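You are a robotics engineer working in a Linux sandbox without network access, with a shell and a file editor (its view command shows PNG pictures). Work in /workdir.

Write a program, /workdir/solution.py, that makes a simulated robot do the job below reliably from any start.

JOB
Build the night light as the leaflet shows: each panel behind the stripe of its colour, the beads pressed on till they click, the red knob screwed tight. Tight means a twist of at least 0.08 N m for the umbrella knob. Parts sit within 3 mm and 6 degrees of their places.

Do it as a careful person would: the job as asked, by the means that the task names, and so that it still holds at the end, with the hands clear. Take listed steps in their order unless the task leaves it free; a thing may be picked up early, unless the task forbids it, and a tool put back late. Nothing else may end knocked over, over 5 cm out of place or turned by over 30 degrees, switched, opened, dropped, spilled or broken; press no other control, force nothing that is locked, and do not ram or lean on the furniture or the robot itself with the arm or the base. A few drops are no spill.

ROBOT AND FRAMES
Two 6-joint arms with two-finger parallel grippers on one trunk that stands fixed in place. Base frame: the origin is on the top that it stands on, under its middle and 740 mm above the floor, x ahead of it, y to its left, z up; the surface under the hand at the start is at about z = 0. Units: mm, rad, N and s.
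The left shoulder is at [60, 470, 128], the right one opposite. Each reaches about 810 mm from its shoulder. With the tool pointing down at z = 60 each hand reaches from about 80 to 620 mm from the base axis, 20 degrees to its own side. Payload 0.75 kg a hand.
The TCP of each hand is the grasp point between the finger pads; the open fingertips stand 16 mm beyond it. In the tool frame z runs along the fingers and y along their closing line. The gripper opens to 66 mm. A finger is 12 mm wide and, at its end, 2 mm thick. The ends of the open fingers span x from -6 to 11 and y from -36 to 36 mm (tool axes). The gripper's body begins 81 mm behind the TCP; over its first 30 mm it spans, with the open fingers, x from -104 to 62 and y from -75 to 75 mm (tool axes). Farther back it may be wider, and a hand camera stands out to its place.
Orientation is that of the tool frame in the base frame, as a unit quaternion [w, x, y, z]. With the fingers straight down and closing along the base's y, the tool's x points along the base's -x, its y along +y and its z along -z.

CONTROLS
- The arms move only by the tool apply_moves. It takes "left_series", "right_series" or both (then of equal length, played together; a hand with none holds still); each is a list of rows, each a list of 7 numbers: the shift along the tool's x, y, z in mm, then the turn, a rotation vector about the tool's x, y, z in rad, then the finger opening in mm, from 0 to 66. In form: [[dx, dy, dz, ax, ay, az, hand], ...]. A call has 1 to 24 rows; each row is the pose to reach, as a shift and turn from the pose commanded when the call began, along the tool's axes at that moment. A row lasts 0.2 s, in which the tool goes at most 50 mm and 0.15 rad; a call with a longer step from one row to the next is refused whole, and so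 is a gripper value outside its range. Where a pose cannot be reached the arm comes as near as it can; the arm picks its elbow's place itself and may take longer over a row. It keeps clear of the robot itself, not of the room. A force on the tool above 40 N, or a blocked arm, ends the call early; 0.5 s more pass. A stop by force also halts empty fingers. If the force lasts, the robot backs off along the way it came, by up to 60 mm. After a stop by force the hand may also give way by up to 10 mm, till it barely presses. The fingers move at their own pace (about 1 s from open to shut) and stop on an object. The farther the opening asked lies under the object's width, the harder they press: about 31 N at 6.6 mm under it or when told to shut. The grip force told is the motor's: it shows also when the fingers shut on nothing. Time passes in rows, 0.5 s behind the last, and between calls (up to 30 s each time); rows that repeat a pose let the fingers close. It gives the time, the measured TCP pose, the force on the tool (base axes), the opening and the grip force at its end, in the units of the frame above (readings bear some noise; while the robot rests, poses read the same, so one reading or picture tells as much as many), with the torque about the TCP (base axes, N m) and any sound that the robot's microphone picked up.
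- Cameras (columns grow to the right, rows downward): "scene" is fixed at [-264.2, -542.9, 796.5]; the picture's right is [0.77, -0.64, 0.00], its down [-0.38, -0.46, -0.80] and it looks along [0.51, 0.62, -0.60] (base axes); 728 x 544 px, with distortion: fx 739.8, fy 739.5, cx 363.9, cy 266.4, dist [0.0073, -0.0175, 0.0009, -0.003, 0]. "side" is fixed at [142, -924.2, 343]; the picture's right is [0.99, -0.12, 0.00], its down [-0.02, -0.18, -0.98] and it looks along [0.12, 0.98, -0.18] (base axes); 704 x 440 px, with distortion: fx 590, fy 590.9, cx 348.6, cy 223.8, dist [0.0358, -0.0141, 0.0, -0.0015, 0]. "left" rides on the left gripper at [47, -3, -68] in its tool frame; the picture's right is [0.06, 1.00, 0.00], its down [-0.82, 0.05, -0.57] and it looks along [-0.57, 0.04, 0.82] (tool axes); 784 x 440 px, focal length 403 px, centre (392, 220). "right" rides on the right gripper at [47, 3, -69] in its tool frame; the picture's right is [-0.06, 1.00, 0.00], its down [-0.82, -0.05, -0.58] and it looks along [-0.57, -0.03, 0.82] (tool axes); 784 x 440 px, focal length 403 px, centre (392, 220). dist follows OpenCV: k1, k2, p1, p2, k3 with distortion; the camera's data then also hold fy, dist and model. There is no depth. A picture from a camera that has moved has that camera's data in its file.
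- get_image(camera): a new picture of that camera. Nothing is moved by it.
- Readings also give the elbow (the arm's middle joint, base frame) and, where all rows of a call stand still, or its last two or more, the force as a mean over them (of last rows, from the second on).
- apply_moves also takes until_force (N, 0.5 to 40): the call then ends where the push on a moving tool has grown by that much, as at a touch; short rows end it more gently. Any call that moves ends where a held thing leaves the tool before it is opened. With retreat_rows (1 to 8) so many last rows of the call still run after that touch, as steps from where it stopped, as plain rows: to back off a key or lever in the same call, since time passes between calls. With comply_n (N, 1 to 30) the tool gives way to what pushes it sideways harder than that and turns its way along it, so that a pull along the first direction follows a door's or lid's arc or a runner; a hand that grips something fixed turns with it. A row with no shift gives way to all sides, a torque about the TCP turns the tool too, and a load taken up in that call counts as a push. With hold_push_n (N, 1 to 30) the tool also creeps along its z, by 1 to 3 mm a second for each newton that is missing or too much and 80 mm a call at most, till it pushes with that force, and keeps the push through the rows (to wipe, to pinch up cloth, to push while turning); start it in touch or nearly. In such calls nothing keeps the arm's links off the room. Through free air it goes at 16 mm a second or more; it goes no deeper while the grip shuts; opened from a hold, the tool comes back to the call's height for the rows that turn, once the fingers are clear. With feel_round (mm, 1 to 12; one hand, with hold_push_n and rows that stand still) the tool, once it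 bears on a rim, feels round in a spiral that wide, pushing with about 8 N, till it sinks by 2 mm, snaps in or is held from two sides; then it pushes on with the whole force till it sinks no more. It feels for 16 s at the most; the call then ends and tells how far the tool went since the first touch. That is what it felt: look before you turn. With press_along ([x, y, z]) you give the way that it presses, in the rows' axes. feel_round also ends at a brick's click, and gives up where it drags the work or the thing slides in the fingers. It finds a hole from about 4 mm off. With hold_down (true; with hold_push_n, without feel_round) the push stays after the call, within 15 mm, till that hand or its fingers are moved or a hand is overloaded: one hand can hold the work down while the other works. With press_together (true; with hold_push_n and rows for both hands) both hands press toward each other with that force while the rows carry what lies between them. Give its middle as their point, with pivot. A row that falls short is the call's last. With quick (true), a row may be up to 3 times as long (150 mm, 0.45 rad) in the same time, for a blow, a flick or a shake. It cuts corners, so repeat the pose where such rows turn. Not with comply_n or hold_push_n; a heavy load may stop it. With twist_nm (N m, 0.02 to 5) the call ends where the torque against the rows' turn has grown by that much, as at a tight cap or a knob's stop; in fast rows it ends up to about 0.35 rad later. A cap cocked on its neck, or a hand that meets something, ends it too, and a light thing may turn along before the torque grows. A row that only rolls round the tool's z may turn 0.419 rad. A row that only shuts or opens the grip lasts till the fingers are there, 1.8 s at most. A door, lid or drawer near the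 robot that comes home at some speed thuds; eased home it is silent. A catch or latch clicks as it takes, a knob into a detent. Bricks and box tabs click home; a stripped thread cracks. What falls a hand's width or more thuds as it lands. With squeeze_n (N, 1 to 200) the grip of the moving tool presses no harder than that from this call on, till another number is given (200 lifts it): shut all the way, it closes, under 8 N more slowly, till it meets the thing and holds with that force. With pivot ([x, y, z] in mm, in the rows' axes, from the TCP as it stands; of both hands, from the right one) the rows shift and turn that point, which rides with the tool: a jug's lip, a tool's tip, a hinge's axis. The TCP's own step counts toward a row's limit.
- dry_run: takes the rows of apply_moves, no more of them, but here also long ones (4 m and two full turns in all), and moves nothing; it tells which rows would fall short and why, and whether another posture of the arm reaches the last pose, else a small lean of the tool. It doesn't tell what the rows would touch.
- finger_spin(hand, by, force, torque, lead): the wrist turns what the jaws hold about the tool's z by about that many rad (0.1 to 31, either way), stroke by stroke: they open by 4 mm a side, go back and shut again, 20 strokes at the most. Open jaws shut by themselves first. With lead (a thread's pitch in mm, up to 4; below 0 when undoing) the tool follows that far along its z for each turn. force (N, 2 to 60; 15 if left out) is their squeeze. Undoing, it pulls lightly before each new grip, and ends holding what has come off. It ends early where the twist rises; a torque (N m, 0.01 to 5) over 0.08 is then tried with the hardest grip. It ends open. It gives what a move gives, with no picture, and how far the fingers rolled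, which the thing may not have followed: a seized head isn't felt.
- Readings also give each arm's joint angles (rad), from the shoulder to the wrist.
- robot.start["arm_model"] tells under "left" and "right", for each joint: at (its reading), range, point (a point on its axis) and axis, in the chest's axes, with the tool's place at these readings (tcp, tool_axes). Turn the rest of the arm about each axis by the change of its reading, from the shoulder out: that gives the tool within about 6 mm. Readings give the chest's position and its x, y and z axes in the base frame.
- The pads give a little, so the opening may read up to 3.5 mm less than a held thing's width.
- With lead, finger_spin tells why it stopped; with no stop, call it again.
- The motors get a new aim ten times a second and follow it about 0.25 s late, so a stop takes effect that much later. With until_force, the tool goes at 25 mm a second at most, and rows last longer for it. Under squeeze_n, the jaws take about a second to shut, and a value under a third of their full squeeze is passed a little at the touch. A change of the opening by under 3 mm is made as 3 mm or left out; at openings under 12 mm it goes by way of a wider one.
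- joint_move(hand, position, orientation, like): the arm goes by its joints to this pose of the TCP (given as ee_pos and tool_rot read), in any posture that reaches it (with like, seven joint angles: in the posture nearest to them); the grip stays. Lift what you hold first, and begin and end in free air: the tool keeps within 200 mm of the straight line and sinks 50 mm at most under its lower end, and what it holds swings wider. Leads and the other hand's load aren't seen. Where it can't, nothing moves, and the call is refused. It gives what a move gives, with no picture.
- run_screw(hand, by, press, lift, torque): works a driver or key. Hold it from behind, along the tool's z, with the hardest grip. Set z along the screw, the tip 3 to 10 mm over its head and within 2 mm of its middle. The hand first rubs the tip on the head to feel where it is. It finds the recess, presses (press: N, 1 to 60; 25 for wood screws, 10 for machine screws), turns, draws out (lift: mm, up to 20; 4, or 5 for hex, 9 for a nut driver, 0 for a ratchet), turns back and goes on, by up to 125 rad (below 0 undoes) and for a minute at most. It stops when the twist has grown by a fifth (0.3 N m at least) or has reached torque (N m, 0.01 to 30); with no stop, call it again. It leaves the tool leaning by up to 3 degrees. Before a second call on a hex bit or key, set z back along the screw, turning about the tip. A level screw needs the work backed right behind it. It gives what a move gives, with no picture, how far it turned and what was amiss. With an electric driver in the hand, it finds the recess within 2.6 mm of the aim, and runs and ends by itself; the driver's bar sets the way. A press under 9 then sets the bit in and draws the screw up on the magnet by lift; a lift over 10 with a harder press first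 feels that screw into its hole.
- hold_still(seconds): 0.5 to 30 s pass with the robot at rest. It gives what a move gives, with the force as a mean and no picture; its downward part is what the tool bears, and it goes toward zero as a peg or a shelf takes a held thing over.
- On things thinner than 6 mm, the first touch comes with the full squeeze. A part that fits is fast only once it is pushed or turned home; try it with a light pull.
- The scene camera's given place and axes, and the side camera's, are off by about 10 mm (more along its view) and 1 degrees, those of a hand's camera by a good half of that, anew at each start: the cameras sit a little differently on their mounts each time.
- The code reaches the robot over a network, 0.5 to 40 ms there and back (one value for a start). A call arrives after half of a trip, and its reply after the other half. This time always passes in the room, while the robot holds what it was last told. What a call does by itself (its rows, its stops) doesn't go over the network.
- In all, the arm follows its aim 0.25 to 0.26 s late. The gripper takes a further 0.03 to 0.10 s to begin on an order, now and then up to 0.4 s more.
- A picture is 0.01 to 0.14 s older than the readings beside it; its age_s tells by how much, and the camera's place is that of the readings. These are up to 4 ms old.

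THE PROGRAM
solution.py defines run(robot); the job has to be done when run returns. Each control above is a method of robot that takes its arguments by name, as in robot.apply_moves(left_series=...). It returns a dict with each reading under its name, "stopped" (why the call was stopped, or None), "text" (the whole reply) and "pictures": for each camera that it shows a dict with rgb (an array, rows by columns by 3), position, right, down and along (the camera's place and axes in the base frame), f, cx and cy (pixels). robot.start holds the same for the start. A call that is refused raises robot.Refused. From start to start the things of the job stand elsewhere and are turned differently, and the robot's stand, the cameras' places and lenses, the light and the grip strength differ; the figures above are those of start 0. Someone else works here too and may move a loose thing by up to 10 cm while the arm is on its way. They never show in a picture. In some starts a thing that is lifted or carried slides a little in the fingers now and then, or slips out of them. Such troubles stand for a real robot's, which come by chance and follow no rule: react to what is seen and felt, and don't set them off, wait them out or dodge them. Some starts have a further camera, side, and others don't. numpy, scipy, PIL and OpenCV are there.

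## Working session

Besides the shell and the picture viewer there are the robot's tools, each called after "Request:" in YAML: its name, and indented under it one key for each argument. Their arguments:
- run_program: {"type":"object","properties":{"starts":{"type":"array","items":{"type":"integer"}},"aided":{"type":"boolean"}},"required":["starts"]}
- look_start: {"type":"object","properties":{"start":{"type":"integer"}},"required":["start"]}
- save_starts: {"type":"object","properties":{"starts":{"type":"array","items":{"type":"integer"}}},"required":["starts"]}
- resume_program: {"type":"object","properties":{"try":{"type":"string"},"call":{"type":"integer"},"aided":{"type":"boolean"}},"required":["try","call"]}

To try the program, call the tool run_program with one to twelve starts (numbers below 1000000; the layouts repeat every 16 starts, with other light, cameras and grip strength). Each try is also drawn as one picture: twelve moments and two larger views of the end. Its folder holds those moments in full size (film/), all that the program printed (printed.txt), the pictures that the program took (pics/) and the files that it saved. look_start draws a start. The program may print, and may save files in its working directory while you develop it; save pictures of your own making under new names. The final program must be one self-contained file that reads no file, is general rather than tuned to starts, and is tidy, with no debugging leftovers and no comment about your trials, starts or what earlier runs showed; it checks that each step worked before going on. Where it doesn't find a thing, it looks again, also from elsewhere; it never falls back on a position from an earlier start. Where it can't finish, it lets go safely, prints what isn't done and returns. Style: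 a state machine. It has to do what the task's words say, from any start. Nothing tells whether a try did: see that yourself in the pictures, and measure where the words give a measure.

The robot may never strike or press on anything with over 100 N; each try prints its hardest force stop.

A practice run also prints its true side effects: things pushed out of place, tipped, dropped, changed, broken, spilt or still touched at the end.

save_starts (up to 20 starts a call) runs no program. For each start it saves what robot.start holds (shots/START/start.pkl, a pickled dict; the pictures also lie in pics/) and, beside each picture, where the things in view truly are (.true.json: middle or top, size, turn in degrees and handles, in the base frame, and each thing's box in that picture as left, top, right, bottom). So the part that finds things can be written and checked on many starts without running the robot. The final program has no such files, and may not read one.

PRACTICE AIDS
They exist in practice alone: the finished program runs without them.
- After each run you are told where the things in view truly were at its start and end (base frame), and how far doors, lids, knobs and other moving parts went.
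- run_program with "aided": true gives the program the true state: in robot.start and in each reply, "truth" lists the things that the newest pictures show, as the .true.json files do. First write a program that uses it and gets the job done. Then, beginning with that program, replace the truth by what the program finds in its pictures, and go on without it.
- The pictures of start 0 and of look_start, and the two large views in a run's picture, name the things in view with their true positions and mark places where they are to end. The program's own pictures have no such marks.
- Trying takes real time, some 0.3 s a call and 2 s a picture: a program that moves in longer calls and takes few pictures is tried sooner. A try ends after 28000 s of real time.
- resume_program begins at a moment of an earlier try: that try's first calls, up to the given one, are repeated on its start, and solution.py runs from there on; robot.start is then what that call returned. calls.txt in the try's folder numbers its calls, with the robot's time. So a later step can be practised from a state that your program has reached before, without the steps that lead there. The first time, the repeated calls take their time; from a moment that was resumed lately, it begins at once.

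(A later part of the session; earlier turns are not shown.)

```bash
cd /workdir; cat src/70_job.py
```

```text
# --------------------------------------------------------------------- job

TIGHT = 0.2     # N m: well over the twist asked for, and far from stripping the thread


def leaning(yaw, tilt):
    """The pads' frame with the camera looking toward yaw and the fingers leant by tilt, away from it."""
    return hand_pose(0, yaw, rot(Z * yaw) @ Y * -tilt)


def back_off(kind):
    """How far the hand draws back till its fingertips are well above a part."""
    return max(kind.top - kind.pinch[2] + 14, 55 - kind.pinch[2])


class Job:
    """The state machine: each state does one step and returns the next state."""

    def __init__(self, robot):
        self.robot = robot
        self.arm = Arm(robot, 'left')
        self.bench = None
        self.todo = list(LEAFLET)
        self.part = None            # the part being worked on
        self.grasp = None           # where the hand is to take it
        self.origin = None          # where it stood
        self.held = None            # its pose in the hand, while it is held
        self.in_hand = []           # the pictures that show it held like that
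        self.turn = np.eye(4)       # which way round it goes into its seat
        self.tries = self.troubles = 0

    def step(self, state):
        try:
            return state()
        except (Trouble, self.robot.Refused) as trouble:
            print(f'{self.kind.name if self.todo else "end"}, {state.__name__}: {trouble}')
            self.troubles += 1
            if state == self.give_up:
                return None
            return self.recover if self.troubles < 8 else self.give_up

    @property
    def kind(self):
        return self.todo[0][0]

    @property
    def load(self):
        return [] if self.held is None else [Body(self.kind.shape, self.arm.hand @ self.held)]

    @property
    def wide(self):
        return min(self.kind.width + 19, OPEN)

    @property
    def gripping(self):
        return self.held is not None and self.arm.gap > self.kind.width - 3.6

    @property
    def seat(self):
        """Where the part is aimed: at its seat, and after two misses at one side of it after another."""
        aside = rot(Z * self.tries * 120 * DEG) @ X * self.kind.leeway * (self.tries > 1)
        return shifted(self.bench.seat(*self.todo[0]), aside)

    # Getting about.

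    def space(self, opening=0):
        load = None if self.held is None else Body(self.kind.shape, self.held)
        return Space(self.arm, self.bench.bodies(), max(self.arm.gap, opening), load)

    def move(self, *goals, **options):
        stopped = self.arm.move(*goals, **options)
        if stopped:
            raise Trouble(f'the move was stopped ({stopped})')

    def travel(self, goal, opening=None):
        way = self.space(opening or 0).route(self.arm.hand, goal)
        if way is None:
            raise Trouble('there is no free way')
        self.move(*way, opening=opening)
        with contextlib.suppress(self.robot.Refused):
            self.arm.jump(goal)

    def get_clear(self, least):
        """Draw the hand away till there is room round it: straight up with a part, else along the fingers."""
        hand, space = self.arm.hand, self.space()
        ways = [self.arm.backed(hand, by) if self.held is None else shifted(hand, Z * by) for by in least + np.arange(0, 120, 8)]
        self.move(next((way for way in ways if space.clearance(way) >= 6), ways[0]), stride=12)

    def look_from(self, lookouts, most):
        """Pictures from so many of the lookouts, skipping those that cannot be reached."""
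        space = self.space(OPEN)
        for lookout in itertools.islice((hand for hand in lookouts if space.clearance(hand) >= 10), most):
            self.travel(lookout, OPEN)
            yield self.arm.look()

    def best_hand(self, options, part, back, marks, opening):
        """Of (pose of the hand, cost, tag) the one that is free, handy and lets the camera see the marks."""
        arm, bodies = self.arm, self.bench.bodies(part)
        space, spin = Space(arm, bodies, opening), arm.polar(arm.hand)[5]
        best = None
        for hand, cost, tag in sorted(options, key=lambda option: option[1]):
            if best and cost >= best[0]:
                break
            if not space.clearance(hand):
                continue
            way = [hand, arm.backed(hand, back / 2), arm.backed(hand, back)]
            clearance = min(10, *map(space.clearance, way))
            if clearance:
                own, elbow = arm.polar(hand)[5], min(arm.posture(stop)[2] for stop in way)
                cost += 10 / clearance - 1 + 0.15 * abs(own - spin) + 0.1 * own ** 2 + 5 * max(0.95 - elbow, 0)
                cost += 5 * (1 - share_in_sight(way[1], marks, bodies))
                if not best or cost < best[0]:
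                    best = cost, hand, tag
        return best

    def plan_grasp(self, part):
        kind = part.kind
        options = []
        for yaw, tilt in itertools.product(kind.flats if len(kind.flats) else np.arange(24) * 15 * DEG, span(kind.tilt, 10 * DEG)):
            pinch = rot(Z * yaw) @ kind.pinch
            cost = 4 * abs(tilt) + (kind is ROOF) * np.cos(2 * yaw) ** 2
            options.append((part.pose @ pose(pinch) @ leaning(yaw, tilt) @ inv(PADS), cost, part))
        marks = carry(part.pose, kind.shape.skin[::9] * [1, 1, 0.8] + 4 * Z)
        return self.best_hand(options, part, back_off(kind), marks, self.wide)

    # The part in the hand.

    def hand_at(self, height):
        """Where the hand has the part that high over its seat."""
        return shifted(self.seat, Z * height) @ self.turn @ inv(self.held)

    def off_seat(self):
        """How far the part in the hand is from its seat."""
        return carry(self.arm.hand, self.held[:3, 3]) - self.seat[:3, 3]

    def check_load(self, view):
        """See how the part lies in the fingers now."""
        if not self.gripping:
            raise Trouble('the part is not in the fingers')
        shape, bodies = self.kind.shape, [Body(shape, inv(view.hand) @ frame) for shape, frame in self.bench.bodies()]
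        view = view.seen_from(view.hand)
        still = fit([view], shape, self.held, [0.1] * 3 + [0.002] * 3, bodies, (1.5,), PADS)
        play = [2, 0.5, 2, 0.015, 0.04, 0.02]
        moved = fit([view], shape, self.held, play, bodies, (12, 8, 4, 2.5, 1.5), PADS)
        if max(still.share, moved.share) < 0.65:
            start = search([view], shape, self.held, twist_grid(x=(9, 1), z=(14, 1), ry=(0.36, 0.03)), 2, bodies, PADS)
            moved = max(moved, fit([view], shape, start, play, bodies, (8, 4, 2.5, 1.5), PADS), key=lambda found: found.share)
        if moved.share > still.share + 0.06:
            self.held, self.in_hand = moved.pose, [view]
        else:
            self.in_hand = self.in_hand[-3:] + [view]
            self.held = fit(self.in_hand, shape, self.held, np.array(play) / 4, bodies, (2.5, 1.5), PADS).pose

    def sight_seat(self):
        view = self.arm.look()
        self.check_load(view)
        return self.bench.review(view, *self.todo[0], self.load)

    def peek(self, hover):
        """The roof hides its seat: hold it back so that the camera sees past its edge."""
        hand = self.hand_at(hover)
        for back in (90, 130):
            aside = shifted(hand, unit(hand[:3, 0] * [1, 1, 0]) * back)
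            if self.space().clearance(aside) >= 10:
                self.travel(aside)
                if self.sight_seat():
                    return

    def lower_to(self, height):
        """Lower the part till it is that high over its seat; tells whether it got there."""
        for push in (0, 7):
            far = self.off_seat()[2] - height > 25
            self.arm.move(self.hand_at(height), stride=4, push=push, **({'until_force': 20} if far else {}))
            self.sight_seat()
            short = self.off_seat()[2] - max(height, self.kind.perch)
            if short < 1:
                break
        return short < 2.5

    def tamp(self, bead):
        """Bear down on a bead with the shut fingertips, harder and harder, till it clicks."""
        arm = self.arm

        def over(yaw):
            return hand_pose(carry(bead.pose, Z * BEAD.top), yaw) @ inv(TIPS)

        best = self.best_hand([(over(yaw), 0, yaw) for yaw in np.arange(24) * 15 * DEG], bead, 25,
                              carry(bead.pose, ring(8, 9, 8)), 0)
        if not best:
            raise Trouble('the bead cannot be reached')
        self.travel(shifted(best[1], Z * 25), 0)
        self.bench.refit([arm.look()], bead)
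        hand = over(best[2])
        for _ in range(3):
            self.move(shifted(hand, Z * 8), shifted(hand, Z * 2.5), stride=5)
            if norm(arm.hand[:2, 3] - hand[:2, 3]) < 1.2:
                break
        arm.sounds.clear()
        for push in (4, 14, 19, 24, 29):
            stopped = arm.move(hand, push=push)
            bead.fast = 'snap' in arm.sounds
            if stopped or bead.fast or arm.hand[2, 3] < hand[2, 3] - 4:
                break
        self.move(shifted(hand, Z * 28), stride=8)

    # The states.

    def start(self):
        park(Arm(self.robot, 'right'))
        plate, views = calibrate(self.arm)
        self.bench = Bench(plate, self.arm.shoulder)
        for lookout in lookouts(self.arm)[1:7][::-1]:
            self.move(lookout)
            views.append(self.arm.look())
        for kind in (POST, *PANELS, LIGHT, ROOF, KNOB, BEAD):
            self.bench.discover(views, kind)
        return self.choose

    def choose(self):
        """Pick the handiest part of the kind that comes next; first one that sits badly in the seat."""
        parts = [part for part in self.bench.waiting(self.kind) if part.pose is not None]
        if not parts:
            return self.seek
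        parts = [part for part in parts if part.level != self.kind.rest] or parts
        plans = [plan for plan in map(self.plan_grasp, parts) if plan]
        if not plans:
            for part in parts:
                part.lose(part.pose)
            raise Trouble('the part cannot be reached')
        _, self.grasp, self.part = min(plans, key=lambda plan: plan[0])
        return self.approach

    def seek(self):
        """Look for the part where it was last, then all over the table."""
        arm, views = self.arm, []
        near = [self.look_from(around(arm.hand, hint * [1, 1, 0], 280), 2) for hint in self.bench.hints(self.kind)]
        far = sorted(lookouts(arm), key=lambda hand: arm.stretch(arm.polar(hand), arm.polar(arm.hand)))
        for view in itertools.chain(*near, self.look_from(far, len(far))):
            views.append(view)
            self.bench.discover(views, self.kind)
            if any(part.pose is not None for part in self.bench.waiting(self.kind)):
                return self.choose
        self.troubles += 3
        raise Trouble('the part is nowhere to be seen')

    def approach(self):
        """Go over the part and see whether it is still there."""
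        part, before = self.part, self.part.pose
        self.travel(self.arm.backed(self.grasp, back_off(self.kind)), self.wide)
        view = self.arm.look()
        found = locate([view], self.kind, before, 4, self.bench.bodies(part), known=True)
        if found.share < 0.5:
            part.lose(before)
            self.bench.discover([view], self.kind, part.last)
            return self.choose
        part.pose = found.pose
        self.bench.follow(view)
        self.grasp = found.pose @ inv(before) @ self.grasp
        if part.pose is None or not Space(self.arm, self.bench.bodies(part), self.wide).clearance(self.grasp):
            return self.choose
        return self.take

    def take(self):
        part, arm = self.part, self.arm
        relative = inv(part.pose) @ self.grasp
        self.move(arm.backed(self.grasp, 8), stride=20)
        if self.bench.refit([arm.look()], part) < 0.4:
            part.lose(part.pose)
            raise Trouble('the part is not between the fingers')
        for _ in range(2):
            goal = arm.backed(part.pose @ relative, 1)
            self.move(goal, stride=4)
            if norm(arm.hand[:3, 3] - goal[:3, 3]) < 1.5:
                break
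        self.bench.refit([arm.look()], part)
        arm.grip(0)
        view = arm.look()
        held = inv(view.hand) @ part.pose
        self.held, self.in_hand = shifted(held, -Y * held[1, 3]), []
        self.origin = part.pose
        part.lose(part.pose)
        arm.sounds.clear()
        self.check_load(view)
        self.get_clear(22)
        self.check_load(arm.look())
        return self.bring

    def bring(self):
        """Choose which way round the part goes in, and carry it over its seat."""
        kind, options, self.tries = self.kind, [], 0
        hover = kind.entry + 14 + (PIN_TOP - POST_TOP) * (kind in PANELS)
        for yaw in np.arange(0, 2 * np.pi - 0.01, kind.period if kind.period and kind is not KNOB else 15 * DEG):
            self.turn = upright((0, 0, 0), yaw)
            if self.arm.posture(self.hand_at(hover)) is not None:
                options.append((self.hand_at(kind.perch), 0, self.turn))
        marks = carry(self.seat, ring(kind.radius, 3, 12))
        best = self.best_hand(options, None, back_off(kind), marks, self.wide)
        if not best:
            raise Trouble('the seat cannot be reached')
        self.turn = best[2]
        if kind is ROOF:
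            self.peek(hover)
        self.travel(self.hand_at(hover))
        self.sight_seat()
        return self.line_up

    def line_up(self):
        """Bring the part just over its seat."""
        entry = self.kind.entry
        for _ in range(4):
            self.move(self.hand_at(entry + 8), stride=6)
            self.move(self.hand_at(entry + 2.5), stride=3)
            self.sight_seat()
            if norm(self.off_seat()[:2]) < self.kind.leeway:
                break
        return self.insert

    def insert(self):
        kind = self.kind
        for height in sorted({max(height, kind.perch - 1) for height in (kind.entry - 5, kind.entry - 20, -1)}, reverse=True):
            went = self.lower_to(height)
            if kind is BEAD and 'snap' in self.arm.sounds:
                self.part.fast = True
                break
            if not went:
                self.tries += 1
                if self.tries > 4:
                    raise Trouble('the part does not go in')
                self.move(shifted(self.arm.hand, Z * (kind.entry + 8 - self.off_seat()[2])), stride=8)
                return self.line_up
        return self.release

    def release(self):
        arm, part = self.arm, self.part
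        self.move(arm.hand)
        part.pose, self.held, self.tries = arm.hand @ self.held, None, 0
        part.slot, part.level = self.todo[0][1], PLATE_TOP + self.kind.level + self.kind.perch
        arm.grip(self.wide)
        self.move(arm.backed(arm.hand, back_off(self.kind)), stride=14)
        return self.inspect

    def inspect(self):
        """See that the part stayed in its seat when it was let go; in doubt, look from other sides too."""
        part, kind = self.part, self.kind
        sides = self.look_from(around(self.arm.hand, carry(part.pose, Z * 0.8 * kind.top), 200), 3)
        for view in itertools.chain([self.arm.look()], sides):
            self.bench.review(view, *self.todo[0])
            seat = upright(self.seat[:3, 3] + Z * kind.perch, yaw_of(part.pose))
            found = locate_over(view, kind, seat, self.bench.bodies(part))
            off = found.pose[:3, 3] - seat[:3, 3]
            sits = found.share > 0.5 and norm(off[:2]) < 2.5 and abs(off[2]) < 3 and lean_of(found.pose) < 4 * DEG
            if sits or part.fast:
                part.pose = found.pose if sits else seat
                return {BEAD: self.press, KNOB: self.screw}.get(kind, self.advance)
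        if found.share < 0.5:
            part.lose(seat)
            raise Trouble('the part is not in its seat')
        part.pose, part.level, part.slot = found.pose, found.pose[2, 3], None
        raise Trouble('the part does not sit right')

    def press(self):
        while not self.part.fast and self.tries < 3:
            self.tries += 1
            self.tamp(self.part)
        self.part.level = PLATE_TOP + BEAD.level
        return self.advance

    def screw(self):
        """Take the knob from straight above and give it a few turns."""
        arm, knob = self.arm, self.part

        def round_it():
            hands = [hand_pose(carry(knob.pose, Z * 22), yaw_of(knob.pose) + flat) for flat in KNOB.flats]
            return min(hands, key=lambda hand: abs(arm.polar(hand)[5]))

        def sight(sunk=0.0):
            guess = upright(knob.pose[:3, 3] - Z * sunk, yaw_of(knob.pose))
            found = locate([arm.look()], KNOB, guess, 3.6, self.bench.bodies(knob))
            if found.share < 0.5:
                knob.lose(knob.pose)
                raise Trouble('the knob is not on the stud')
            knob.pose, knob.level = found.pose, found.pose[2, 3]
            return knob.level - self.seat[2, 3]

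        self.tries += 1
        if self.tries > 8:
            self.troubles += 3
            raise Trouble('the knob does not get tight')
        if norm(arm.hand[:3, 3] - round_it()[:3, 3]) > 15:
            self.travel(shifted(round_it(), Z * 35), self.wide)
            sight()
        self.move(shifted(round_it(), Z * 8), stride=10)
        arm.jump(shifted(round_it(), Z * 6))
        self.move(round_it(), stride=3)
        tight = arm.spin(3, TIGHT)
        if sight(PITCH * abs(arm.reply['fingers rolled']) / (2 * np.pi)) > 3:
            if tight:
                arm.spin(-1, 2 * TIGHT)
                sight()
            return self.screw
        if not tight:
            return self.screw
        arm.jump(shifted(arm.hand, Z * 6))
        self.get_clear(35)
        return self.advance

    def advance(self):
        self.todo.pop(0)
        self.part, self.troubles = None, 0
        return self.choose if self.todo else self.finish

    def finish(self):
        """Press once more on any bead that did not click, and take the hand away."""
        beads = [self.bench.fitted(BEAD, slot) for slot in range(4)]
        for bead in beads:
            if not bead.fast:
                self.tamp(bead)
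        self.travel(lookouts(self.arm)[8], OPEN)
        print('The night light is built.' if all(bead.fast for bead in beads) else 'Not done: a bead did not click.')
        return None

    def recover(self):
        """Get the hand clear, then go on from what it still holds."""
        arm = self.arm
        if self.bench is None:
            return self.start
        if self.held is not None:
            arm.grip(0)
            if not self.gripping:
                self.part.lose(arm.hand)
                self.held = None
        self.get_clear(10)
        if self.held is not None:
            self.check_load(arm.look())
            return self.bring
        if not self.todo:
            return self.finish
        return self.choose if self.part is None or self.part.slot is None else self.inspect

    def give_up(self):
        """Put what the hand holds back where it came from, or else down where it is, and take the hand away."""
        print('Not done:', ', '.join(kind.name for kind, _ in self.todo) or 'a bead may not have clicked')
        if self.held is not None:
            try:
                self.travel(shifted(self.origin @ inv(self.held), Z * 25))
                self.move(self.origin @ inv(self.held), stride=5)
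            except (Trouble, self.robot.Refused):
                space, hand = self.space(), self.arm.hand
                while space.clearance(shifted(hand, -Z * 3)):
                    hand = shifted(hand, -Z * 3)
                self.arm.move(hand, stride=10)
            self.arm.grip(self.wide)
            self.held = None
        if self.bench is not None:
            self.get_clear(40)
        return None


def run(robot):
    job = Job(robot)
    state = job.start
    while state:
        state = job.step(state)
```

```bash
cd /workdir; cat src/10_geometry.py src/20_shapes.py src/25_parts.py
```

```text
import collections
import contextlib
import copy
import dataclasses
import functools
import heapq
import itertools
import re

import cv2
import numpy as np
from scipy.spatial import ConvexHull
from scipy.spatial.transform import Rotation

# ---------------------------------------------------------------- geometry

X, Y, Z = np.eye(3)
DEG = np.pi / 180
QUARTER = np.pi / 2


def rot(vector):
    return cv2.Rodrigues(np.asarray(vector, float))[0]


def pose(place=(0, 0, 0), turn=(0, 0, 0)):
    """A 4 x 4 pose from a place and a rotation vector or matrix."""
    result = np.eye(4)
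    result[:3, :3] = turn if np.ndim(turn) == 2 else rot(turn)
    result[:3, 3] = place
    return result


def upright(place, yaw=0.0):
    return pose(place, Z * yaw)


def inv(frame):
    return pose(-frame[:3, :3].T @ frame[:3, 3], frame[:3, :3].T)


def carry(frame, points):
    return np.asarray(points, float) @ frame[:3, :3].T + frame[:3, 3]


def twist(six):
    return pose(six[:3], six[3:])


def untwist(frame):
    return np.r_[frame[:3, 3], Rotation.from_matrix(frame[:3, :3]).as_rotvec()]


def adjoint(frame):
    """Turns a small twist along the frame's axes into one along the axes it is given in."""
    turn = frame[:3, :3]
    return np.block([[turn, np.cross(np.eye(3), frame[:3, 3]) @ turn], [0 * turn, turn]])


def shifted(frame, by):
    return pose(by) @ frame


def stretch(one, other):
    """How far apart two poses of the hand are, with turns counted at its edge."""
    turn = np.arccos(np.clip((np.trace(one[:3, :3].T @ other[:3, :3]) - 1) / 2, -1, 1))
    return np.hypot(norm(one[:3, 3] - other[:3, 3]), 80 * turn)


def yaw_of(frame):
    return np.arctan2(frame[1, 0], frame[0, 0])


def lean_of(frame):
    return np.arccos(np.clip(frame[2, 2], -1, 1))


def wrap(angle, period=2 * np.pi):
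    return (angle + period / 2) % period - period / 2


def norm(vector):
    return np.linalg.norm(vector, axis=-1)


def unit(vector):
    return vector / (norm(vector)[..., None] + 1e-12)


def grid(*axes):
    return np.stack(np.meshgrid(*axes, indexing='ij'), -1).reshape(-1, len(axes))


def span(reach, step):
    return np.arange(-round(reach / step), round(reach / step) + 1) * float(step)


def hand_pose(place, yaw=0.0, tilt=(0, 0, 0)):
    """Fingers down, camera looking toward yaw, then tilted about the base's axes."""
    return pose(place, rot(tilt) @ rot(Z * yaw) @ np.diag([-1.0, 1.0, -1.0]))


# ------------------------------------------------------------------ shapes

def box(low, high):
    return grid(*zip(low, high))


def ring(radius, z, sides=32, centre=(0, 0), phase=0.0):
    angles = phase + np.arange(sides) * 2 * np.pi / sides
    return np.c_[centre[0] + radius * np.cos(angles), centre[1] + radius * np.sin(angles),
                 np.full(sides, float(z))]


def turned(*profile, sides=32, phase=0.0):
    """The corners of a turned body from (radius, height) pairs."""
    return np.vstack([ring(radius, z, sides, phase=phase) for radius, z in profile])


def rectangle(x0, y0, x1, y1, z):
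    return np.array([(x0, y0, z), (x1, y0, z), (x1, y1, z), (x0, y1, z)], float)


def four_times(corners):
    return [carry(upright((0, 0, 0), k * QUARTER), corners) for k in range(4)]


class Shape:
    """A rigid thing: convex solids that hide what is behind them, and edges to look for.

    An edge sample is a row of: place, direction, the normals of its two faces, the way out
    of the thing, the colour change on going in, and its kind.
    """

    SMOOTH, CREASE, MARK = range(3)

    def __init__(self, tone=(0, 0, 0)):
        self.tone = tone
        self.hulls, self.solids, self.corners = [], [], np.zeros((0, 3))
        self.edges = np.zeros((0, 19))

    def line(self, start, end, faces, out, tone, kind, step=None):
        start, end = np.asarray(start, float), np.asarray(end, float)
        length = norm(end - start)
        trim = min(0.7 + length / 80, length / 2)
        count = int((length - 2 * trim) / (step or 0.35 * np.sqrt(length))) + 1
        stops = np.linspace(trim, length - trim, count) if count > 1 else np.array([length / 2])
        way = (end - start) / length
        rest = np.r_[way, faces[0], faces[1], out, unit(np.asarray(tone, float)), kind]
        rows = np.c_[start + stops[:, None] * way, np.tile(rest, (count, 1))]
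        self.edges = np.vstack([self.edges, rows])
        return self

    def mark(self, corners, tone, step=None):
        """The outline, anticlockwise, of a patch or hole in a face that looks up."""
        for start, end in zip(corners, np.roll(corners, -1, 0)):
            self.line(start, end, (Z, Z), unit(np.cross(end - start, Z)), tone, self.MARK, step)
        return self

    def band(self, corners, tone):
        """A line, anticlockwise, round an upright wall; tone is the colour change on going up."""
        for start, end in zip(corners, np.roll(corners, -1, 0)):
            out = unit(np.cross(end - start, Z))
            self.line(start, end, (out, out), -Z, tone, self.MARK)
        return self

    def solid(self, corners, edges=True, tone=None, crease=50 * DEG):
        hull = ConvexHull(corners)
        planes = hull.equations
        self.hulls.append(planes[np.unique(planes.round(5), axis=0, return_index=True)[1]])
        self.solids.append(corners[hull.vertices])
        self.corners = np.vstack(self.solids)
        for face, (tips, others) in enumerate(zip(hull.simplices, hull.neighbors)):
            for k, other in enumerate(others):
                one, two = planes[face, :3], planes[other, :3]
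                if edges and other > face and one @ two < 0.99999:
                    kind = self.CREASE if one @ two < np.cos(crease) else self.SMOOTH
                    self.line(*corners[np.delete(tips, k)], (one, two), unit(one + two),
                              self.tone if tone is None else tone, kind)
        return self

    def done(self):
        """Drop the edges along which two solids join."""
        touching = sum(depth_in(hull, self.edges[:, :3]) > -0.05 for hull in self.hulls)
        self.edges = self.edges[touching < 2]
        return self

    def hides(self, eye, points, grown=0.0):
        """Which of the points lie behind the shape as seen from eye (all in its frame)."""
        hidden = np.zeros(len(points), bool)
        rays = points - eye
        short = 1 - 0.4 / norm(rays)
        for hull in self.hulls:
            rate = rays @ hull[:, :3].T
            rate[np.abs(rate) < 1e-9] = 1e-9
            cut = (grown - hull[:, :3] @ eye - hull[:, 3]) / rate
            enter = np.where(rate < 0, cut, 0).max(1)
            leave = np.where(rate > 0, cut, 1).min(1)
            hidden |= enter < np.minimum(leave, short)
        return hidden

    def skin(self):
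        """Points all over its surface."""
        low, high = self.corners.min(0) - 3, self.corners.max(0) + 4
        points, found = grid(*map(np.arange, low, high, [5] * 3)), [self.corners]
        for hull in self.hulls:
            heights = points @ hull[:, :3].T + hull[:, 3]
            near = np.abs(heights.max(1)) < 3
            found.append(points[near] - hull[heights[near].argmax(1), :3] * heights[near].max(1)[:, None])
        points = np.vstack(found)
        return points[np.max([depth_in(hull, points) for hull in self.hulls], 0) > -0.2]


def depth_in(hull, points):
    return -(points @ hull[:, :3].T + hull[:, 3]).max(1)


Body = collections.namedtuple('Body', 'shape pose')


def joined(bodies):
    """Several bodies as one shape."""
    whole = Shape()
    for shape, frame in bodies:
        rows = shape.edges.copy()
        rows[:, :15] = (rows[:, :15].reshape(-1, 3) @ frame[:3, :3].T).reshape(-1, 15)
        rows[:, :3] += frame[:3, 3]
        whole.edges = np.vstack([whole.edges, rows])
        whole.hulls += [hull @ inv(frame) for hull in shape.hulls]
    return whole


# ------------------------------------------------------------------- parts

WOOD = np.array([220, 175, 120.0])
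DARKER, LIGHTER = (-1, -1, -1), (1, 1, 1)
STRIPES = {'blue': (60, 100, 200), 'green': (80, 165, 70), 'yellow': (228, 200, 60), 'pink': (235, 150, 185)}
PLATE_TOP, POCKET_DEPTH = 18.0, 12.0
CORNER = 42.0
POST_TOP, PIN_TOP = 90.0, 107.0
ROOF_THICKNESS, BOSS_TOP, STUD_TOP, PITCH = 6.0, 21.0, 30.0, 1.0


def make_plate():
    """The base; its frame is on the top face, with x toward the blue stripe."""
    shape = Shape()
    for k, colour in enumerate(STRIPES.values()):
        turn = upright((0, 0, 0), k * QUARTER)
        shape.line(*carry(turn, [(60, -52, -0.9), (60, 52, -0.9)]), (Z, Z), turn[:3, 0], LIGHTER, Shape.MARK, 3)
        shape.mark(carry(turn, rectangle(49, -28, 57, 28, 0.15)), np.log(colour / WOOD), 2)
        shape.mark(carry(turn, rectangle(35.8, 35.8, 48.2, 48.2, -1)), DARKER, 2)
    return shape.mark(ring(20.65, 0, 48), DARKER)


def make_post():
    """Its frame is on the shoulder above the tenon."""
    shape = Shape()
    for rib in four_times(np.vstack([box((2.43, 2.43, 0), (9.12, 9.12, 89.07)), rectangle(3.37, 3.37, 8.18, 8.18, POST_TOP)])):
        shape.solid(rib, crease=30 * DEG)
    shape.solid(box((-4.3, -4.3, 0), (4.3, 4.3, 89)))
    shape.solid(turned((3.05, 89), (3.05, 104), (1.4, PIN_TOP + 0.1), sides=20))
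    return shape.solid(np.vstack([box((-6, -6, -11), (6, 6, 0)), rectangle(-5, -5, 5, 5, -12)])).done()


def make_panel():
    return Shape().solid(np.vstack([box((-36.45, -2.05, 3), (36.45, 2.05, 89)), rectangle(-33.45, -2.05, 33.45, 2.05, 0)]))


def make_light():
    shape = Shape().solid(turned((17, 0), (19, 2), (19, 26.4), (17, 28.4)))
    return shape.solid(turned((5.5, 28.4), (6.4, 33), (3, 41)), tone=(0.6, 0.4, -1)).done()


def make_roof():
    shape = Shape().solid(np.vstack([ring(6.5, z, centre=corner) for corner in grid([-53.5, 53.5], [-53.5, 53.5])
                                     for z in (0, ROOF_THICKNESS)]))
    for corner in grid([-CORNER, CORNER], [-CORNER, CORNER]):
        shape.mark(ring(3.75, ROOF_THICKNESS, 16, corner), DARKER)
    shape.solid(turned((12, ROOF_THICKNESS), (12, BOSS_TOP - 1), (11, BOSS_TOP)))
    shape.solid(turned((2.9, BOSS_TOP), (2.9, 29), (1.8, STUD_TOP), sides=16), tone=(-1, 0, 1)).done()
    return shape.band(ring(12.05, ROOF_THICKNESS + 0.05), DARKER).band(ring(12, BOSS_TOP - 1.05), LIGHTER)


def make_bead():
    shape = Shape((-1, 0.2, 0.2)).solid(turned((7.95, 0), (7.95, 12.4), (7.6, 14), (4, 17)))
    return shape.mark(ring(4, 17, 16), (0, 0, 0))


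def make_knob():
    """Its frame has the corners of the umbrella on its axes."""
    canopy = turned((23.6, 8.7), (22.6, 17), (16.45, 24.3), (6.2, 28.4), sides=8)
    shape = Shape((1, -0.5, -0.5)).solid(canopy, crease=25 * DEG).solid(turned((10, 0), (10, 8.7)))
    return shape.solid(turned((1.6, 28.4), (1.6, 34.5), sides=12), tone=(0, 0, 0)).done()


PLATE = make_plate()


def block(half_x, half_y, low, high):
    return Shape().solid(box((-half_x, -half_y, low), (half_x, half_y, high)), False)


JIG = block(73, 73, -18, -9).solid(box((-60, -60, -9), (60, 60, -1.8)), False)
POST_RACK, PANEL_RACK = block(26, 26, -16, -0.7), block(49, 22, -3, 9)
TRUNK = Shape().solid(turned((55, 0), (55, 110)), False).solid(turned((32, 110), (32, 600)), False)
ARM_FOOT = Shape().solid(turned((105, 0), (105, 14)), False).solid(turned((65, 14), (65, 170)), False)


@dataclasses.dataclass(eq=False)
class Kind:
    """A kind of part, and how it is found, held and fitted."""

    name: str
    shape: Shape
    signs: list             # points at which it shows a colour, or must not show it
    width: float            # between the fingers
    pinch: tuple            # where the pads take it
    entry: float            # how far above its seat it first meets it
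    leeway: float = 0.8     # how far off to the side it may then be
    perch: float = 0.0      # how far above its seat it stays till it is pressed or screwed home
    level: float = 0.0      # the height of its seat over the base
    period: float = 0.0     # the turn after which it looks the same; 0 if it is round
    flats: tuple = ()       # the turns of the hand that put the pads on faces; any if empty
    tilt: float = 0.0       # how far the hand may lean in taking it
    rest: float = 0.0       # the height of its frame where it waits
    rack: Shape = None      # the piece of rack that it waits in

    @property
    def radius(self):
        return norm(self.shape.corners[:, :2]).max()

    @property
    def top(self):
        return self.shape.corners[:, 2].max()


POST = Kind('post', make_post(),
            [(np.vstack([ring(6, 88, 4), ring(4, 70, 4), [(0, 0, 98)]]), 'timber', True),
             (np.vstack([ring(5, 20, 4), ring(5, 45, 4)]), 'timber', True),
             (np.vstack([ring(20, 100, 8), ring(6, 122, 3)]), 'wood', False)],
            width=18, pinch=(0, 0, 50), entry=12, period=QUARTER, flats=np.arange(4) * QUARTER,
            rest=16, rack=POST_RACK)
PANELS = [Kind(f'{colour} panel', make_panel(),
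               [(grid(span(30, 15), [0], [68, 76, 84]), colour, True), (grid([-43, 43], [0], [84]), colour, False),
                (grid(span(30, 30), [0], [99]), colour, False)],
               width=4, pinch=(-16, 0, 70), entry=POST_TOP, period=np.pi, flats=(0, np.pi),
               rest=3, rack=PANEL_RACK) for colour in STRIPES]
LIGHT = Kind('light', make_light(), [(ring(2.5, 34, 4), 'flame', True), (ring(14, 27, 8), 'pale', True)],
             width=38, pinch=(0, 0, 21), entry=POCKET_DEPTH, leeway=1.3, level=-POCKET_DEPTH, tilt=20 * DEG)
ROOF = Kind('roof', make_roof(),
            [(np.vstack(four_times(grid([53], [-53, -25, 0, 25], [6]))), 'wood', True), (ring(25, 6, 8), 'wood', True),
             (np.vstack(four_times(grid([70], [-45, 0, 45], [0]))), 'wood', False)],
            width=24, pinch=(0, 0, 15), entry=PIN_TOP - POST_TOP, leeway=1.2,
            level=POST_TOP, period=QUARTER, tilt=40 * DEG)
BEAD = Kind('bead', make_bead(), [(ring(4, 9, 6), 'teal', True), (ring(19, 9, 8), 'teal', False)],
            width=16, pinch=(0, 0, 12), entry=PIN_TOP - POST_TOP - ROOF_THICKNESS, leeway=1.1, perch=1.3,
            level=POST_TOP + ROOF_THICKNESS, tilt=40 * DEG)
KNOB = Kind('knob', make_knob(), [(ring(16, 18, 8), 'red', True), (ring(34, 18, 8), 'red', False)],
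            width=43, pinch=(-3.5, 0, 13), entry=STUD_TOP - BOSS_TOP, leeway=1.0, perch=5.6,
            level=POST_TOP + BOSS_TOP, period=np.pi / 4, flats=(np.arange(8) + 0.5) * np.pi / 4, tilt=30 * DEG)

OPEN = 66.0
PADS = pose((3.5, 0, 9))
TIPS = pose((3.7, 0, 14.75))
CAMERA_PLACE = np.array([47.0, -3.0, -69.0])


def make_finger(side):
    """One finger in the tool's frame, with the jaws shut."""
    flip = np.array([1.0, side, 1.0])
    shape = Shape()
    shape.solid(flip * np.vstack([rectangle(-1.3, 0, 8.8, 1.7, 14.75), rectangle(-17.6, 4.4, 17.3, 21.5, -30)]), False)
    shape.solid(flip * np.vstack([rectangle(-17.6, 4.4, 17.3, 21.5, -30), rectangle(-26, 5, 20, 27, -37),
                                  rectangle(-31, 6, 29, 28, -49), rectangle(-27, 6, 30, 28, -81)]), False)
    for start, end, out in (((8.76, -0.07, 14.75), (-1.33, -0.07, 14.75), -Y),
                            ((8.58, 1.72, 14.75), (14.41, 14.98, -15), X + Y),
                            ((-1.33, -0.07, 14.75), (-17.57, 4.42, -30), -X - Y)):
        eye = unit(CAMERA_PLACE)
        shape.line(flip * start, flip * end, (eye, eye), unit(flip * out), DARKER, Shape.MARK, 1.5)
    return shape


FINGERS = {side: make_finger(side) for side in (-1, 1)}
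PALM = np.vstack([grid(np.linspace(-104, 62, 30), span(75, 5), [-81]), grid(np.linspace(35, 70, 8), span(20, 5), [-55]),
                  turned((45, -120), (45, -160), (45, -200), sides=24)])


def fingers_at(hand, gap):
    return [Body(shape, hand @ pose(Y * side * gap / 2)) for side, shape in FINGERS.items()]


def finger_outline(gap):
    shape = Shape()
    for finger, frame in fingers_at(np.eye(4), gap):
        shape.edges = np.vstack([shape.edges, finger.edges + np.r_[frame[:3, 3], np.zeros(16)]])
    return shape
```

```bash
cd /workdir; cat src/30_vision.py src/35_colour.py src/37_finder.py src/40_arm.py src/45_calibration.py
```

```text
# ------------------------------------------------------------------ vision

def camera_pose(picture):
    axes = np.array([picture['right'], picture['down'], picture['along']], float).T
    u, _, v = np.linalg.svd(axes)
    return pose(picture['position'], u @ v)


class View:
    """A picture, where it was taken from, and the bodies of the hand that were in front."""

    def __init__(self, picture, camera=None, hand=None, blockers=()):
        self.image = cv2.GaussianBlur(np.asarray(picture['rgb'], np.float32), (0, 0), 0.6)
        self.size = np.array(self.image.shape[1::-1])
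        self.focal = picture['f']
        self.centre = np.array([picture['cx'], picture['cy']]) - 0.5
        self.told = camera_pose(picture)
        self.camera = self.told if camera is None else camera
        self.hand, self.blockers = hand, list(blockers)
        self.usable = np.ones(self.image.shape[:2], bool)

    def seen_from(self, frame):
        """The same picture with its poses given in another frame."""
        view, back = copy.copy(self), inv(frame)
        view.camera, view.hand = back @ self.camera, back @ self.hand
        view.blockers = [Body(shape, back @ place) for shape, place in self.blockers]
        return view

    def pixels(self, local):
        return local[..., :2] / np.maximum(local[..., 2:], 1e-3) * self.focal + self.centre

    def project(self, points):
        return self.pixels(carry(inv(self.camera), points))

    def on_level(self, pixels, z):
        """Where the rays through these pixels meet the level z."""
        flat = (np.asarray(pixels, float) - self.centre) / self.focal
        rays = np.concatenate([flat, np.ones_like(flat[..., :1])], -1) @ self.camera[:3, :3].T
        return self.camera[:3, 3] + rays * (z - self.camera[2, 3]) / rays[..., 2:]

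    def inside(self, pixels, margin=3):
        return ((pixels > margin) & (pixels < self.size - 1 - margin)).all(-1)

    def sees(self, points, others=()):
        """Which points are in the picture and not behind the hand or the other bodies."""
        pixels = self.project(points)
        seen = self.inside(pixels)
        seen[seen] = self.usable[tuple(pixels[seen].round().astype(int).T[::-1])]
        for shape, frame in [*self.blockers, *others]:
            back = inv(frame)
            seen[seen] = ~shape.hides(carry(back, self.camera[:3, 3]), carry(back, points[seen]), 0.6)
        return seen

    @staticmethod
    def sample(image, pixels, how=cv2.INTER_LINEAR):
        pixels = np.asarray(pixels, np.float32)
        return cv2.remap(image, pixels[..., 0], pixels[..., 1], how, borderMode=cv2.BORDER_REPLICATE)

    def colours(self):
        """Masks of the parts' colours, and as 'clear' of what the hand does not hide."""
        width, height = self.size
        flat = (grid(np.arange(2, height, 4), np.arange(2, width, 4))[:, ::-1] - self.centre) / self.focal
        clear = self.sees(carry(self.camera, np.c_[flat, np.ones(len(flat))] * 300))
        clear = cv2.resize(clear.reshape(height // 4, -1).astype(np.uint8), (width, height))
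        return {name: (mask * clear).astype(np.uint8) * 255 for name, mask in {**colour_masks(self), 'clear': 1}.items()}


Edges = collections.namedtuple('Edges', 'points normals tones')
Fit = collections.namedtuple('Fit', 'pose share count information')


def visible_edges(view, shape, frame, others=()):
    """The edge samples that should show, with their normals in the picture, pointing in."""
    to_camera = inv(view.camera) @ frame
    eye = inv(to_camera)[:3, 3]
    rows = shape.edges
    sight = unit(eye - rows[:, :3])
    one, two = (sight * rows[:, 6:9]).sum(1), (sight * rows[:, 9:12]).sum(1)
    outline = (one > 0) != (two > 0)
    wanted = outline | ((np.minimum(one, two) > 0.08) & (rows[:, 18] != Shape.SMOOTH))
    wanted &= norm(np.cross(sight, rows[:, 3:6])) > 0.15
    rows, outline = rows[wanted], outline[wanted]
    shown = view.sees(carry(frame, rows[:, :3]), others) & ~shape.hides(eye, rows[:, :3], -0.03)
    rows, outline = rows[shown], outline[shown]
    pixels = view.pixels(carry(to_camera, rows[:, :3]))
    along = unit(view.pixels(carry(to_camera, rows[:, :3] + 0.1 * rows[:, 3:6])) - pixels)
    outward = view.pixels(carry(to_camera, rows[:, :3] + 0.1 * rows[:, 12:15])) - pixels
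    normals = along[:, ::-1] * [-1, 1]
    normals[(normals * outward).sum(1) > 0] *= -1
    toned = outline | (rows[:, 18] == Shape.MARK)
    return Edges(rows[:, :3], normals, rows[:, 15:18] * toned[:, None])


def contrast(outer, inner, tones):
    """How strong each edge is for its brightness; zero where the colour changes the wrong way."""
    change = np.log((np.maximum(inner, 0) + 20) / (np.maximum(outer, 0) + 20))
    return norm(change) * ((change * tones).sum(-1) >= 0.15 * norm(change) * norm(tones))


def match_edges(view, edges, to_camera, reach):
    """For each sample the place of the best edge within reach pixels, and whether one is."""
    pixels = view.pixels(carry(to_camera, edges.points))
    steps = span(reach + 1.5, 0.5)
    line = pixels[:, None] + steps[:, None] * edges.normals[:, None]
    along = (edges.normals[:, ::-1] * [-1, 1])[:, None]
    colours = sum(view.sample(view.image, line + k * along, cv2.INTER_CUBIC) for k in (-1, 0, 1)) / 3
    strength = norm(colours[:, 4:] - colours[:, :-4])
    before, peak, after = strength[:, :-2], strength[:, 1:-1], strength[:, 2:]
    steps = steps[3:-3]
    clear = contrast(colours[:, 1:-5], colours[:, 5:-1], edges.tones[:, None])
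    clear *= (peak >= after) & (peak > before) & (peak > 5) & (clear > 0.05)
    worth = np.sqrt(clear) * np.exp(-0.75 * (steps / reach) ** 2)
    best = np.arange(len(worth)), worth.argmax(1)
    bend = before[best] - 2 * peak[best] + after[best] - 1e-9
    offset = steps[best[1]] + 0.5 * np.clip(0.5 * (before[best] - after[best]) / bend, -1, 1)
    return pixels + offset[:, None] * edges.normals, worth[best] > 0


def misfit(view, to_camera, points, normals, targets):
    """The samples' distances from their edges, and how a twist of the thing changes them."""
    local = carry(to_camera, points)
    errors = ((targets - view.pixels(local)) * normals).sum(1)
    slope = np.c_[normals, -(normals * local[:, :2]).sum(1) / local[:, 2]] * view.focal / local[:, 2:]
    slope = slope @ to_camera[:3, :3]
    return errors, np.c_[slope, np.cross(points, slope)]


def fit(views, shape, start, spread, others=(), reaches=(4, 2.5, 1.5, 1.5), about=None):
    """Move a shape from start till its edges lie on those of the pictures.

    spread says how far it may be off (mm, rad) along and about the axes of the frame about,
    which are its own unless given.
    """
    scale = (np.eye(6) if about is None else adjoint(inv(about) @ start)) / np.maximum(spread, 1e-4)[:, None]
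    stiffness = scale.T @ scale
    frame = start
    for reach in reaches:
        found, count = [], 0
        for view in views:
            edges = visible_edges(view, shape, frame, others)
            count += len(edges.points)
            if len(edges.points):
                targets, hit = match_edges(view, edges, inv(view.camera) @ frame, reach)
                found.append((view, edges.points[hit], edges.normals[hit], targets[hit]))
        if not found:
            return Fit(start, 0.0, 0, stiffness)
        for _ in range(3):
            parts = [misfit(view, inv(view.camera) @ frame, *rest) for view, *rest in found]
            errors, slopes = (np.concatenate(column) for column in zip(*parts))
            weights = 1.5 / (1 + (errors / max(0.7, reach / 2)) ** 2) ** 2
            information = slopes.T @ (slopes * weights[:, None]) + stiffness
            pull = slopes.T @ (weights * errors) - stiffness @ untwist(inv(start) @ frame)
            frame = frame @ twist(np.linalg.solve(information, pull))
    return Fit(frame, (np.abs(errors) < 0.8).sum() / count, count, information)


def search(views, shape, start, twists, blur, others=(), about=None):
    """Of the poses that the twists lead to, the one whose edges the pictures bear out best."""
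    about = start if about is None else about
    turns = Rotation.from_rotvec(twists[:, 3:]).as_matrix()
    worth = np.zeros(len(twists))
    for view in views:
        edges = visible_edges(view, shape, start, others)
        some = slice(None, None, len(edges.points) // 250 + 1)
        points, normals, tones = (column[some] for column in edges)
        if not len(points):
            continue
        soft = np.log(cv2.GaussianBlur(view.image, (0, 0), blur) + 20)
        to_camera, points = inv(view.camera) @ about, carry(inv(about) @ start, points)
        for first in range(0, len(twists), 2000):
            lot = slice(first, first + 2000)
            moved = points @ turns[lot].transpose(0, 2, 1) + twists[lot, None, :3]
            pixels = view.pixels(carry(to_camera, moved)).astype(np.float32)
            step = (normals * blur).astype(np.float32)
            change = view.sample(soft, pixels + step) - view.sample(soft, pixels - step)
            strength = np.sqrt(np.einsum('ijk,ijk->ij', change, change))
            strength *= (np.einsum('ijk,jk->ij', change, tones) >= 0.15 * strength * norm(tones)) & view.inside(pixels)
            worth[lot] += (strength / (strength + 0.25)).sum(1)
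    worth -= 1e-4 * norm(twists)
    return about @ twist(twists[worth.argmax()]) @ inv(about) @ start


def twist_grid(**reaches):
    """Twists on a grid; x, y, z shift and rx, ry, rz turn, each given as (reach, step)."""
    return grid(*[span(*reaches.get(name, (0, 1))) for name in ('x', 'y', 'z', 'rx', 'ry', 'rz')])


# Each colour's hue and hue tolerance (degrees) and its range of saturation.
HUES = {'wood': (33, 11, 0.16, 0.68), 'yellow': (50, 12, 0.58, 1), 'green': (108, 32, 0.33, 1),
        'teal': (174, 16, 0.4, 1), 'blue': (218, 20, 0.42, 1), 'pink': (335, 16, 0.2, 0.8),
        'red': (0, 10, 0.48, 1), 'timber': (31, 10, 0.33, 0.8), 'flame': (44, 12, 0.14, 0.6), 'pale': (0, 181, -1, 0.14)}


def colour_masks(view):
    """Which pixels have which colour, judged against the grey of the table."""
    some = view.image[::6, ::6].reshape(-1, 3)
    plain = some[(some.max(1) > 60) & (np.ptp(some, axis=1) < 0.25 * some.max(1))]
    grey = np.median(plain, 0) if len(plain) > 50 else np.full(3, 150.0)
    hue, saturation, value = cv2.split(cv2.cvtColor((view.image / grey).astype(np.float32), cv2.COLOR_RGB2HSV))
    masks = {name: (np.abs(wrap(hue - centre, 360)) < width) & (saturation > low) & (saturation <= high) & (value > 0.14)
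             for name, (centre, width, low, high) in HUES.items()}
    masks['wood'] &= value > 0.55
    masks['timber'] &= value > 0.3
    masks['pale'] &= value > 0.85
    return masks


def mask_dark_fingers(view):
    """Before the camera's seat is known, the fingers are told by their colour."""
    dark = (view.image.max(2) < 55) & (np.ptp(view.image, axis=2) < 13)
    square = np.ones((9, 9), np.uint8)
    view.usable = cv2.dilate(cv2.morphologyEx(dark.astype(np.uint8), cv2.MORPH_OPEN, square), square) == 0
    view.blockers = []
    return view


def spot_plate(view):
    """A rough pose of the base from the colours of its stripes."""
    masks = colour_masks(view)
    spots = {name: carry(upright((0, 0, 0), k * QUARTER), grid([53], span(24, 8), [0])) for k, name in enumerate(STRIPES)}
    spots['wood'] = np.vstack(four_times(grid([32], [-20, 0, 20], [0])))
    wood = np.argwhere(masks['wood'][::3, ::3])[:, ::-1] * 3
    places = np.unique((view.on_level(wood, PLATE_TOP) / 5).round(), axis=0) * 5
    places = places[norm(places - view.camera[:3, 3]) < 600]
    if not len(places):
        return np.eye(4)
    yaws = np.arange(48) * np.pi / 24
    worth = np.zeros((len(yaws), len(places)))
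    for name, points in spots.items():
        mask = cv2.GaussianBlur(cv2.dilate(masks[name].astype(np.float32), np.ones((7, 7))), (0, 0), 2)
        for row, yaw in zip(worth, yaws):
            row += view.sample(mask, view.project(places[:, None] + points @ rot(Z * yaw).T)).mean(1) / len(spots)
    turn, place = np.unravel_index(worth.argmax(), worth.shape)
    return upright((*places[place, :2], PLATE_TOP), yaws[turn])


def sight_plate(view, guess, reach):
    """Fit the base in one picture whose camera pose is only roughly known."""
    start = search([view], PLATE, guess, twist_grid(x=(reach, 1.5), y=(reach, 1.5)), 3)
    return fit([view], PLATE, start, np.r_[30, 30, 30, 0.1, 0.1, 0.1], reaches=(12, 8, 5, 3, 2, 1.5))


def vote(views, signs, places, yaw=0.0):
    """For each place, how well the pictures that show it agree with a kind's colours."""
    votes, voters = np.zeros(len(places)), np.full(len(places), 0.3)
    for view, first in itertools.product(views, range(0, len(places), 20000)):
        lot = slice(first, first + 20000)
        worth, shown = 1.0, True
        for points, colour, wanted in signs:
            pixels = view.project(places[lot, None] + points @ rot(Z * yaw).T)
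            clear = view.sample(view.colours['clear'], pixels).mean(1)
            share = view.sample(view.colours[colour], pixels).mean(1) / (clear + 1)
            worth = worth * (share if wanted else 1 - share)
            shown = shown & (clear > 128) if wanted else shown
        votes[lot] += worth * shown
        voters[lot] += shown
    return votes / voters


def candidates(views, kind, places):
    """Rough poses at which the pictures show a kind's colours, the likeliest first."""
    places = np.c_[places, np.full(len(places), kind.rest)]
    points, colour, _ = kind.signs[0]
    places = places[vote(views, [(ring(4, points[:, 2].mean(), 3), colour, True)], places) > 0.08]
    if not len(places):
        return
    yaws = np.arange(0, kind.period - 0.01, 10 * DEG) if kind.radius > 30 else [0.0]
    worth = np.array([vote(views, kind.signs, places, yaw) for yaw in yaws])
    while worth.max() > 0.22:
        turn, place = np.unravel_index(worth.argmax(), worth.shape)
        yield upright(places[place], yaws[turn]), worth.max()
        worth[:, norm(places - places[place]) < max(kind.radius, 15)] = 0


def nearest_views(views, shape, frame, count):
    """The pictures that show a thing best."""
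    points = carry(frame, shape.corners[::len(shape.corners) // 20 + 1])
    worth = [view.sees(points).mean() ** 2 / norm(view.camera[:3, 3] - frame[:3, 3]) for view in views]
    return [views[k] for k in np.argsort(worth)[::-1][:count] if worth[k] > 0]


def locate(views, kind, guess, reach, others=(), known=False):
    """Fit a standing part that is within reach mm of the guess; its turn may be known or not."""
    views = nearest_views(views, kind.shape, guess, 6)
    if not views:
        return Fit(guess, 0.0, 0, np.zeros((6, 6)))
    pixel = min(norm(view.camera[:3, 3] - guess[:3, 3]) / view.focal for view in views)
    large = kind.radius > 30
    turns = [0.0] if known or large or not kind.period else np.arange(0, kind.period - 0.01, 15 * DEG)
    twists = twist_grid(x=(reach, 1.2), y=(reach, 1.2), rz=((0.06 if known else 0.18) * large, 0.03))
    spread = np.r_[3, 3, 1, 0.006, 0.006, 0.15 * bool(kind.period)]
    fits = []
    for turn in turns:
        start = search(views, kind.shape, guess @ pose(turn=Z * turn), twists, max(1.0, 0.8 / pixel), others)
        fits.append(fit(views, kind.shape, start, spread, others, reaches=(5, 3, 2, 1.5, 1.5)))
    return max(fits, key=lambda found: found.share)


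def locate_over(view, kind, seat, others):
    """Fit a part that should be in its seat, but may be stuck above it."""
    turn = 0.02 * bool(kind.period)
    seated = fit([view], kind.shape, seat, [1, 1, 0.8, 0.005, 0.005, turn], others, (8, 4, 2.5, 1.5))
    start = search([view], kind.shape, shifted(seat, Z * 7), twist_grid(x=(3, 1), y=(3, 1), z=(9, 1)), 1.5, others)
    free = fit([view], kind.shape, start, [2, 2, 2, 0.03, 0.03, 2 * turn], others, (5, 3, 2, 1.5))
    return free if free.share > seated.share + 0.1 else seated


# --------------------------------------------------------------------- arm

JOINTS = [0, 1, 3, 4, 5, 6]


class Chain:
    """The six turning joints of an arm, as the robot describes them."""

    def __init__(self, model, chest):
        self.zero = np.array(model['at'])[JOINTS]
        self.limits = np.array(model['range'])[JOINTS].T
        self.points = carry(chest, np.array(model['point'])[JOINTS])
        self.axes = unit(np.array(model['axis'])[JOINTS]) @ chest[:3, :3].T
        u, _, v = np.linalg.svd(np.array(model['tool_axes']).T)
        self.tool = chest @ pose(model['tcp'], u @ v)

    def links(self, angles):
        """The tool's pose and each joint's point and axis."""
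        frame, points, axes = np.eye(4), [], []
        for point, axis, angle in zip(self.points, self.axes, angles - self.zero):
            points.append(carry(frame, point))
            axes.append(frame[:3, :3] @ axis)
            turn = rot(axis * angle)
            frame = frame @ pose(point - turn @ point, turn)
        return frame @ self.tool, np.array(points), np.array(axes)

    def forward(self, angles):
        return self.links(angles)[0]

    def solve(self, goal, angles):
        """The joint angles for goal, starting from angles; None if there are none nearby."""
        for _ in range(30):
            frame, points, axes = self.links(angles)
            turn = untwist(goal @ inv(frame))[3:]
            error = np.r_[goal[:3, 3] - frame[:3, 3], turn * 200]
            if norm(error) < 0.003:
                return angles
            slopes = np.c_[np.cross(axes, frame[:3, 3] - points), axes * 200].T
            step = np.linalg.solve(slopes.T @ slopes + np.eye(6), slopes.T @ error)
            angles = angles + step * min(1, 0.4 / np.abs(step).max())
        return None

    def torques(self, angles, force):
        """The torque at each joint (N m) that makes the tool push with a force."""
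        frame, points, axes = self.links(angles)
        return np.cross(axes, frame[:3, 3] - points) @ force / 1000

    def weight(self, angles):
        """Roughly the torque of the arm's own weight at each joint (N m)."""
        frame, points, axes = self.links(angles)
        ends = [points[1], points[2], points[4], frame[:3, 3]]
        torque = np.zeros(6)
        for k, count in enumerate((2, 4, 6)):
            levers = ((ends[k] + ends[k + 1]) / 2 - points[:count]) / 1000
            torque[:count] += (axes[:count] * np.cross(levers, -8.6 * Z)).sum(1)
        return torque


class Calibration:
    """What the motors' readings miss: joint offsets, the camera's seat, the table's slope."""

    SPREAD = np.r_[[0.03] * 6, [7.0] * 3, [0.015] * 3, 4.0, 0.012, 0.012, 30.0, 30.0, 0.2]

    def __init__(self, chain, mount):
        self.chain, self.told_mount = chain, mount
        self.fingers = np.eye(4)
        self.take(np.zeros(15))

    def take(self, values):
        self.offsets = values[:6].copy()
        self.mount = self.told_mount @ twist(values[6:12])
        self.world = pose(Z * values[12], (values[13], values[14], 0))

    def hand(self, angles):
        return self.world @ self.chain.forward(angles + self.offsets) @ self.fingers

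    def camera(self, angles):
        return self.world @ self.chain.forward(angles + self.offsets) @ self.mount

    def angles(self, hand, near):
        angles = self.chain.solve(inv(self.world) @ hand @ inv(self.fingers), near + self.offsets)
        return None if angles is None else angles - self.offsets

    def solve(self, sightings, plate):
        """Fit everything to sightings of the plate: (joint angles, its Fit in the camera).

        Returns the plate's pose and each sighting's misfit in standard deviations.
        """
        scales = []
        for _, seen in sightings:
            to_camera = adjoint(seen.pose)
            doubt = to_camera @ np.linalg.inv(seen.information) @ to_camera.T
            doubt += np.diag([0.15] * 3 + [0.0004] * 3) ** 2
            scales.append(np.linalg.cholesky(np.linalg.inv(doubt)).T)

        def plate_at(values):
            return upright((*(plate[:2, 3] + values[15:17]), PLATE_TOP), yaw_of(plate) + values[17])

        def errors(scaled):
            values = scaled * self.SPREAD
            self.take(values)
            back = inv(plate_at(values))
            rows = [scale @ untwist(seen.pose @ back @ self.camera(angles))
                    for (angles, seen), scale in zip(sightings, scales)]
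            return np.r_[np.concatenate(rows), scaled]

        scaled = np.zeros(len(self.SPREAD))
        for _ in range(4):
            now = errors(scaled)
            slopes = np.array([(errors(scaled + step) - now) / 0.01 for step in np.eye(len(scaled)) * 0.01])
            scaled -= np.linalg.lstsq(slopes.T, now, rcond=None)[0]
        misfits = errors(scaled)[:-len(scaled)].reshape(-1, 6)
        return plate_at(scaled * self.SPREAD), np.sqrt((misfits ** 2).mean(1))
```

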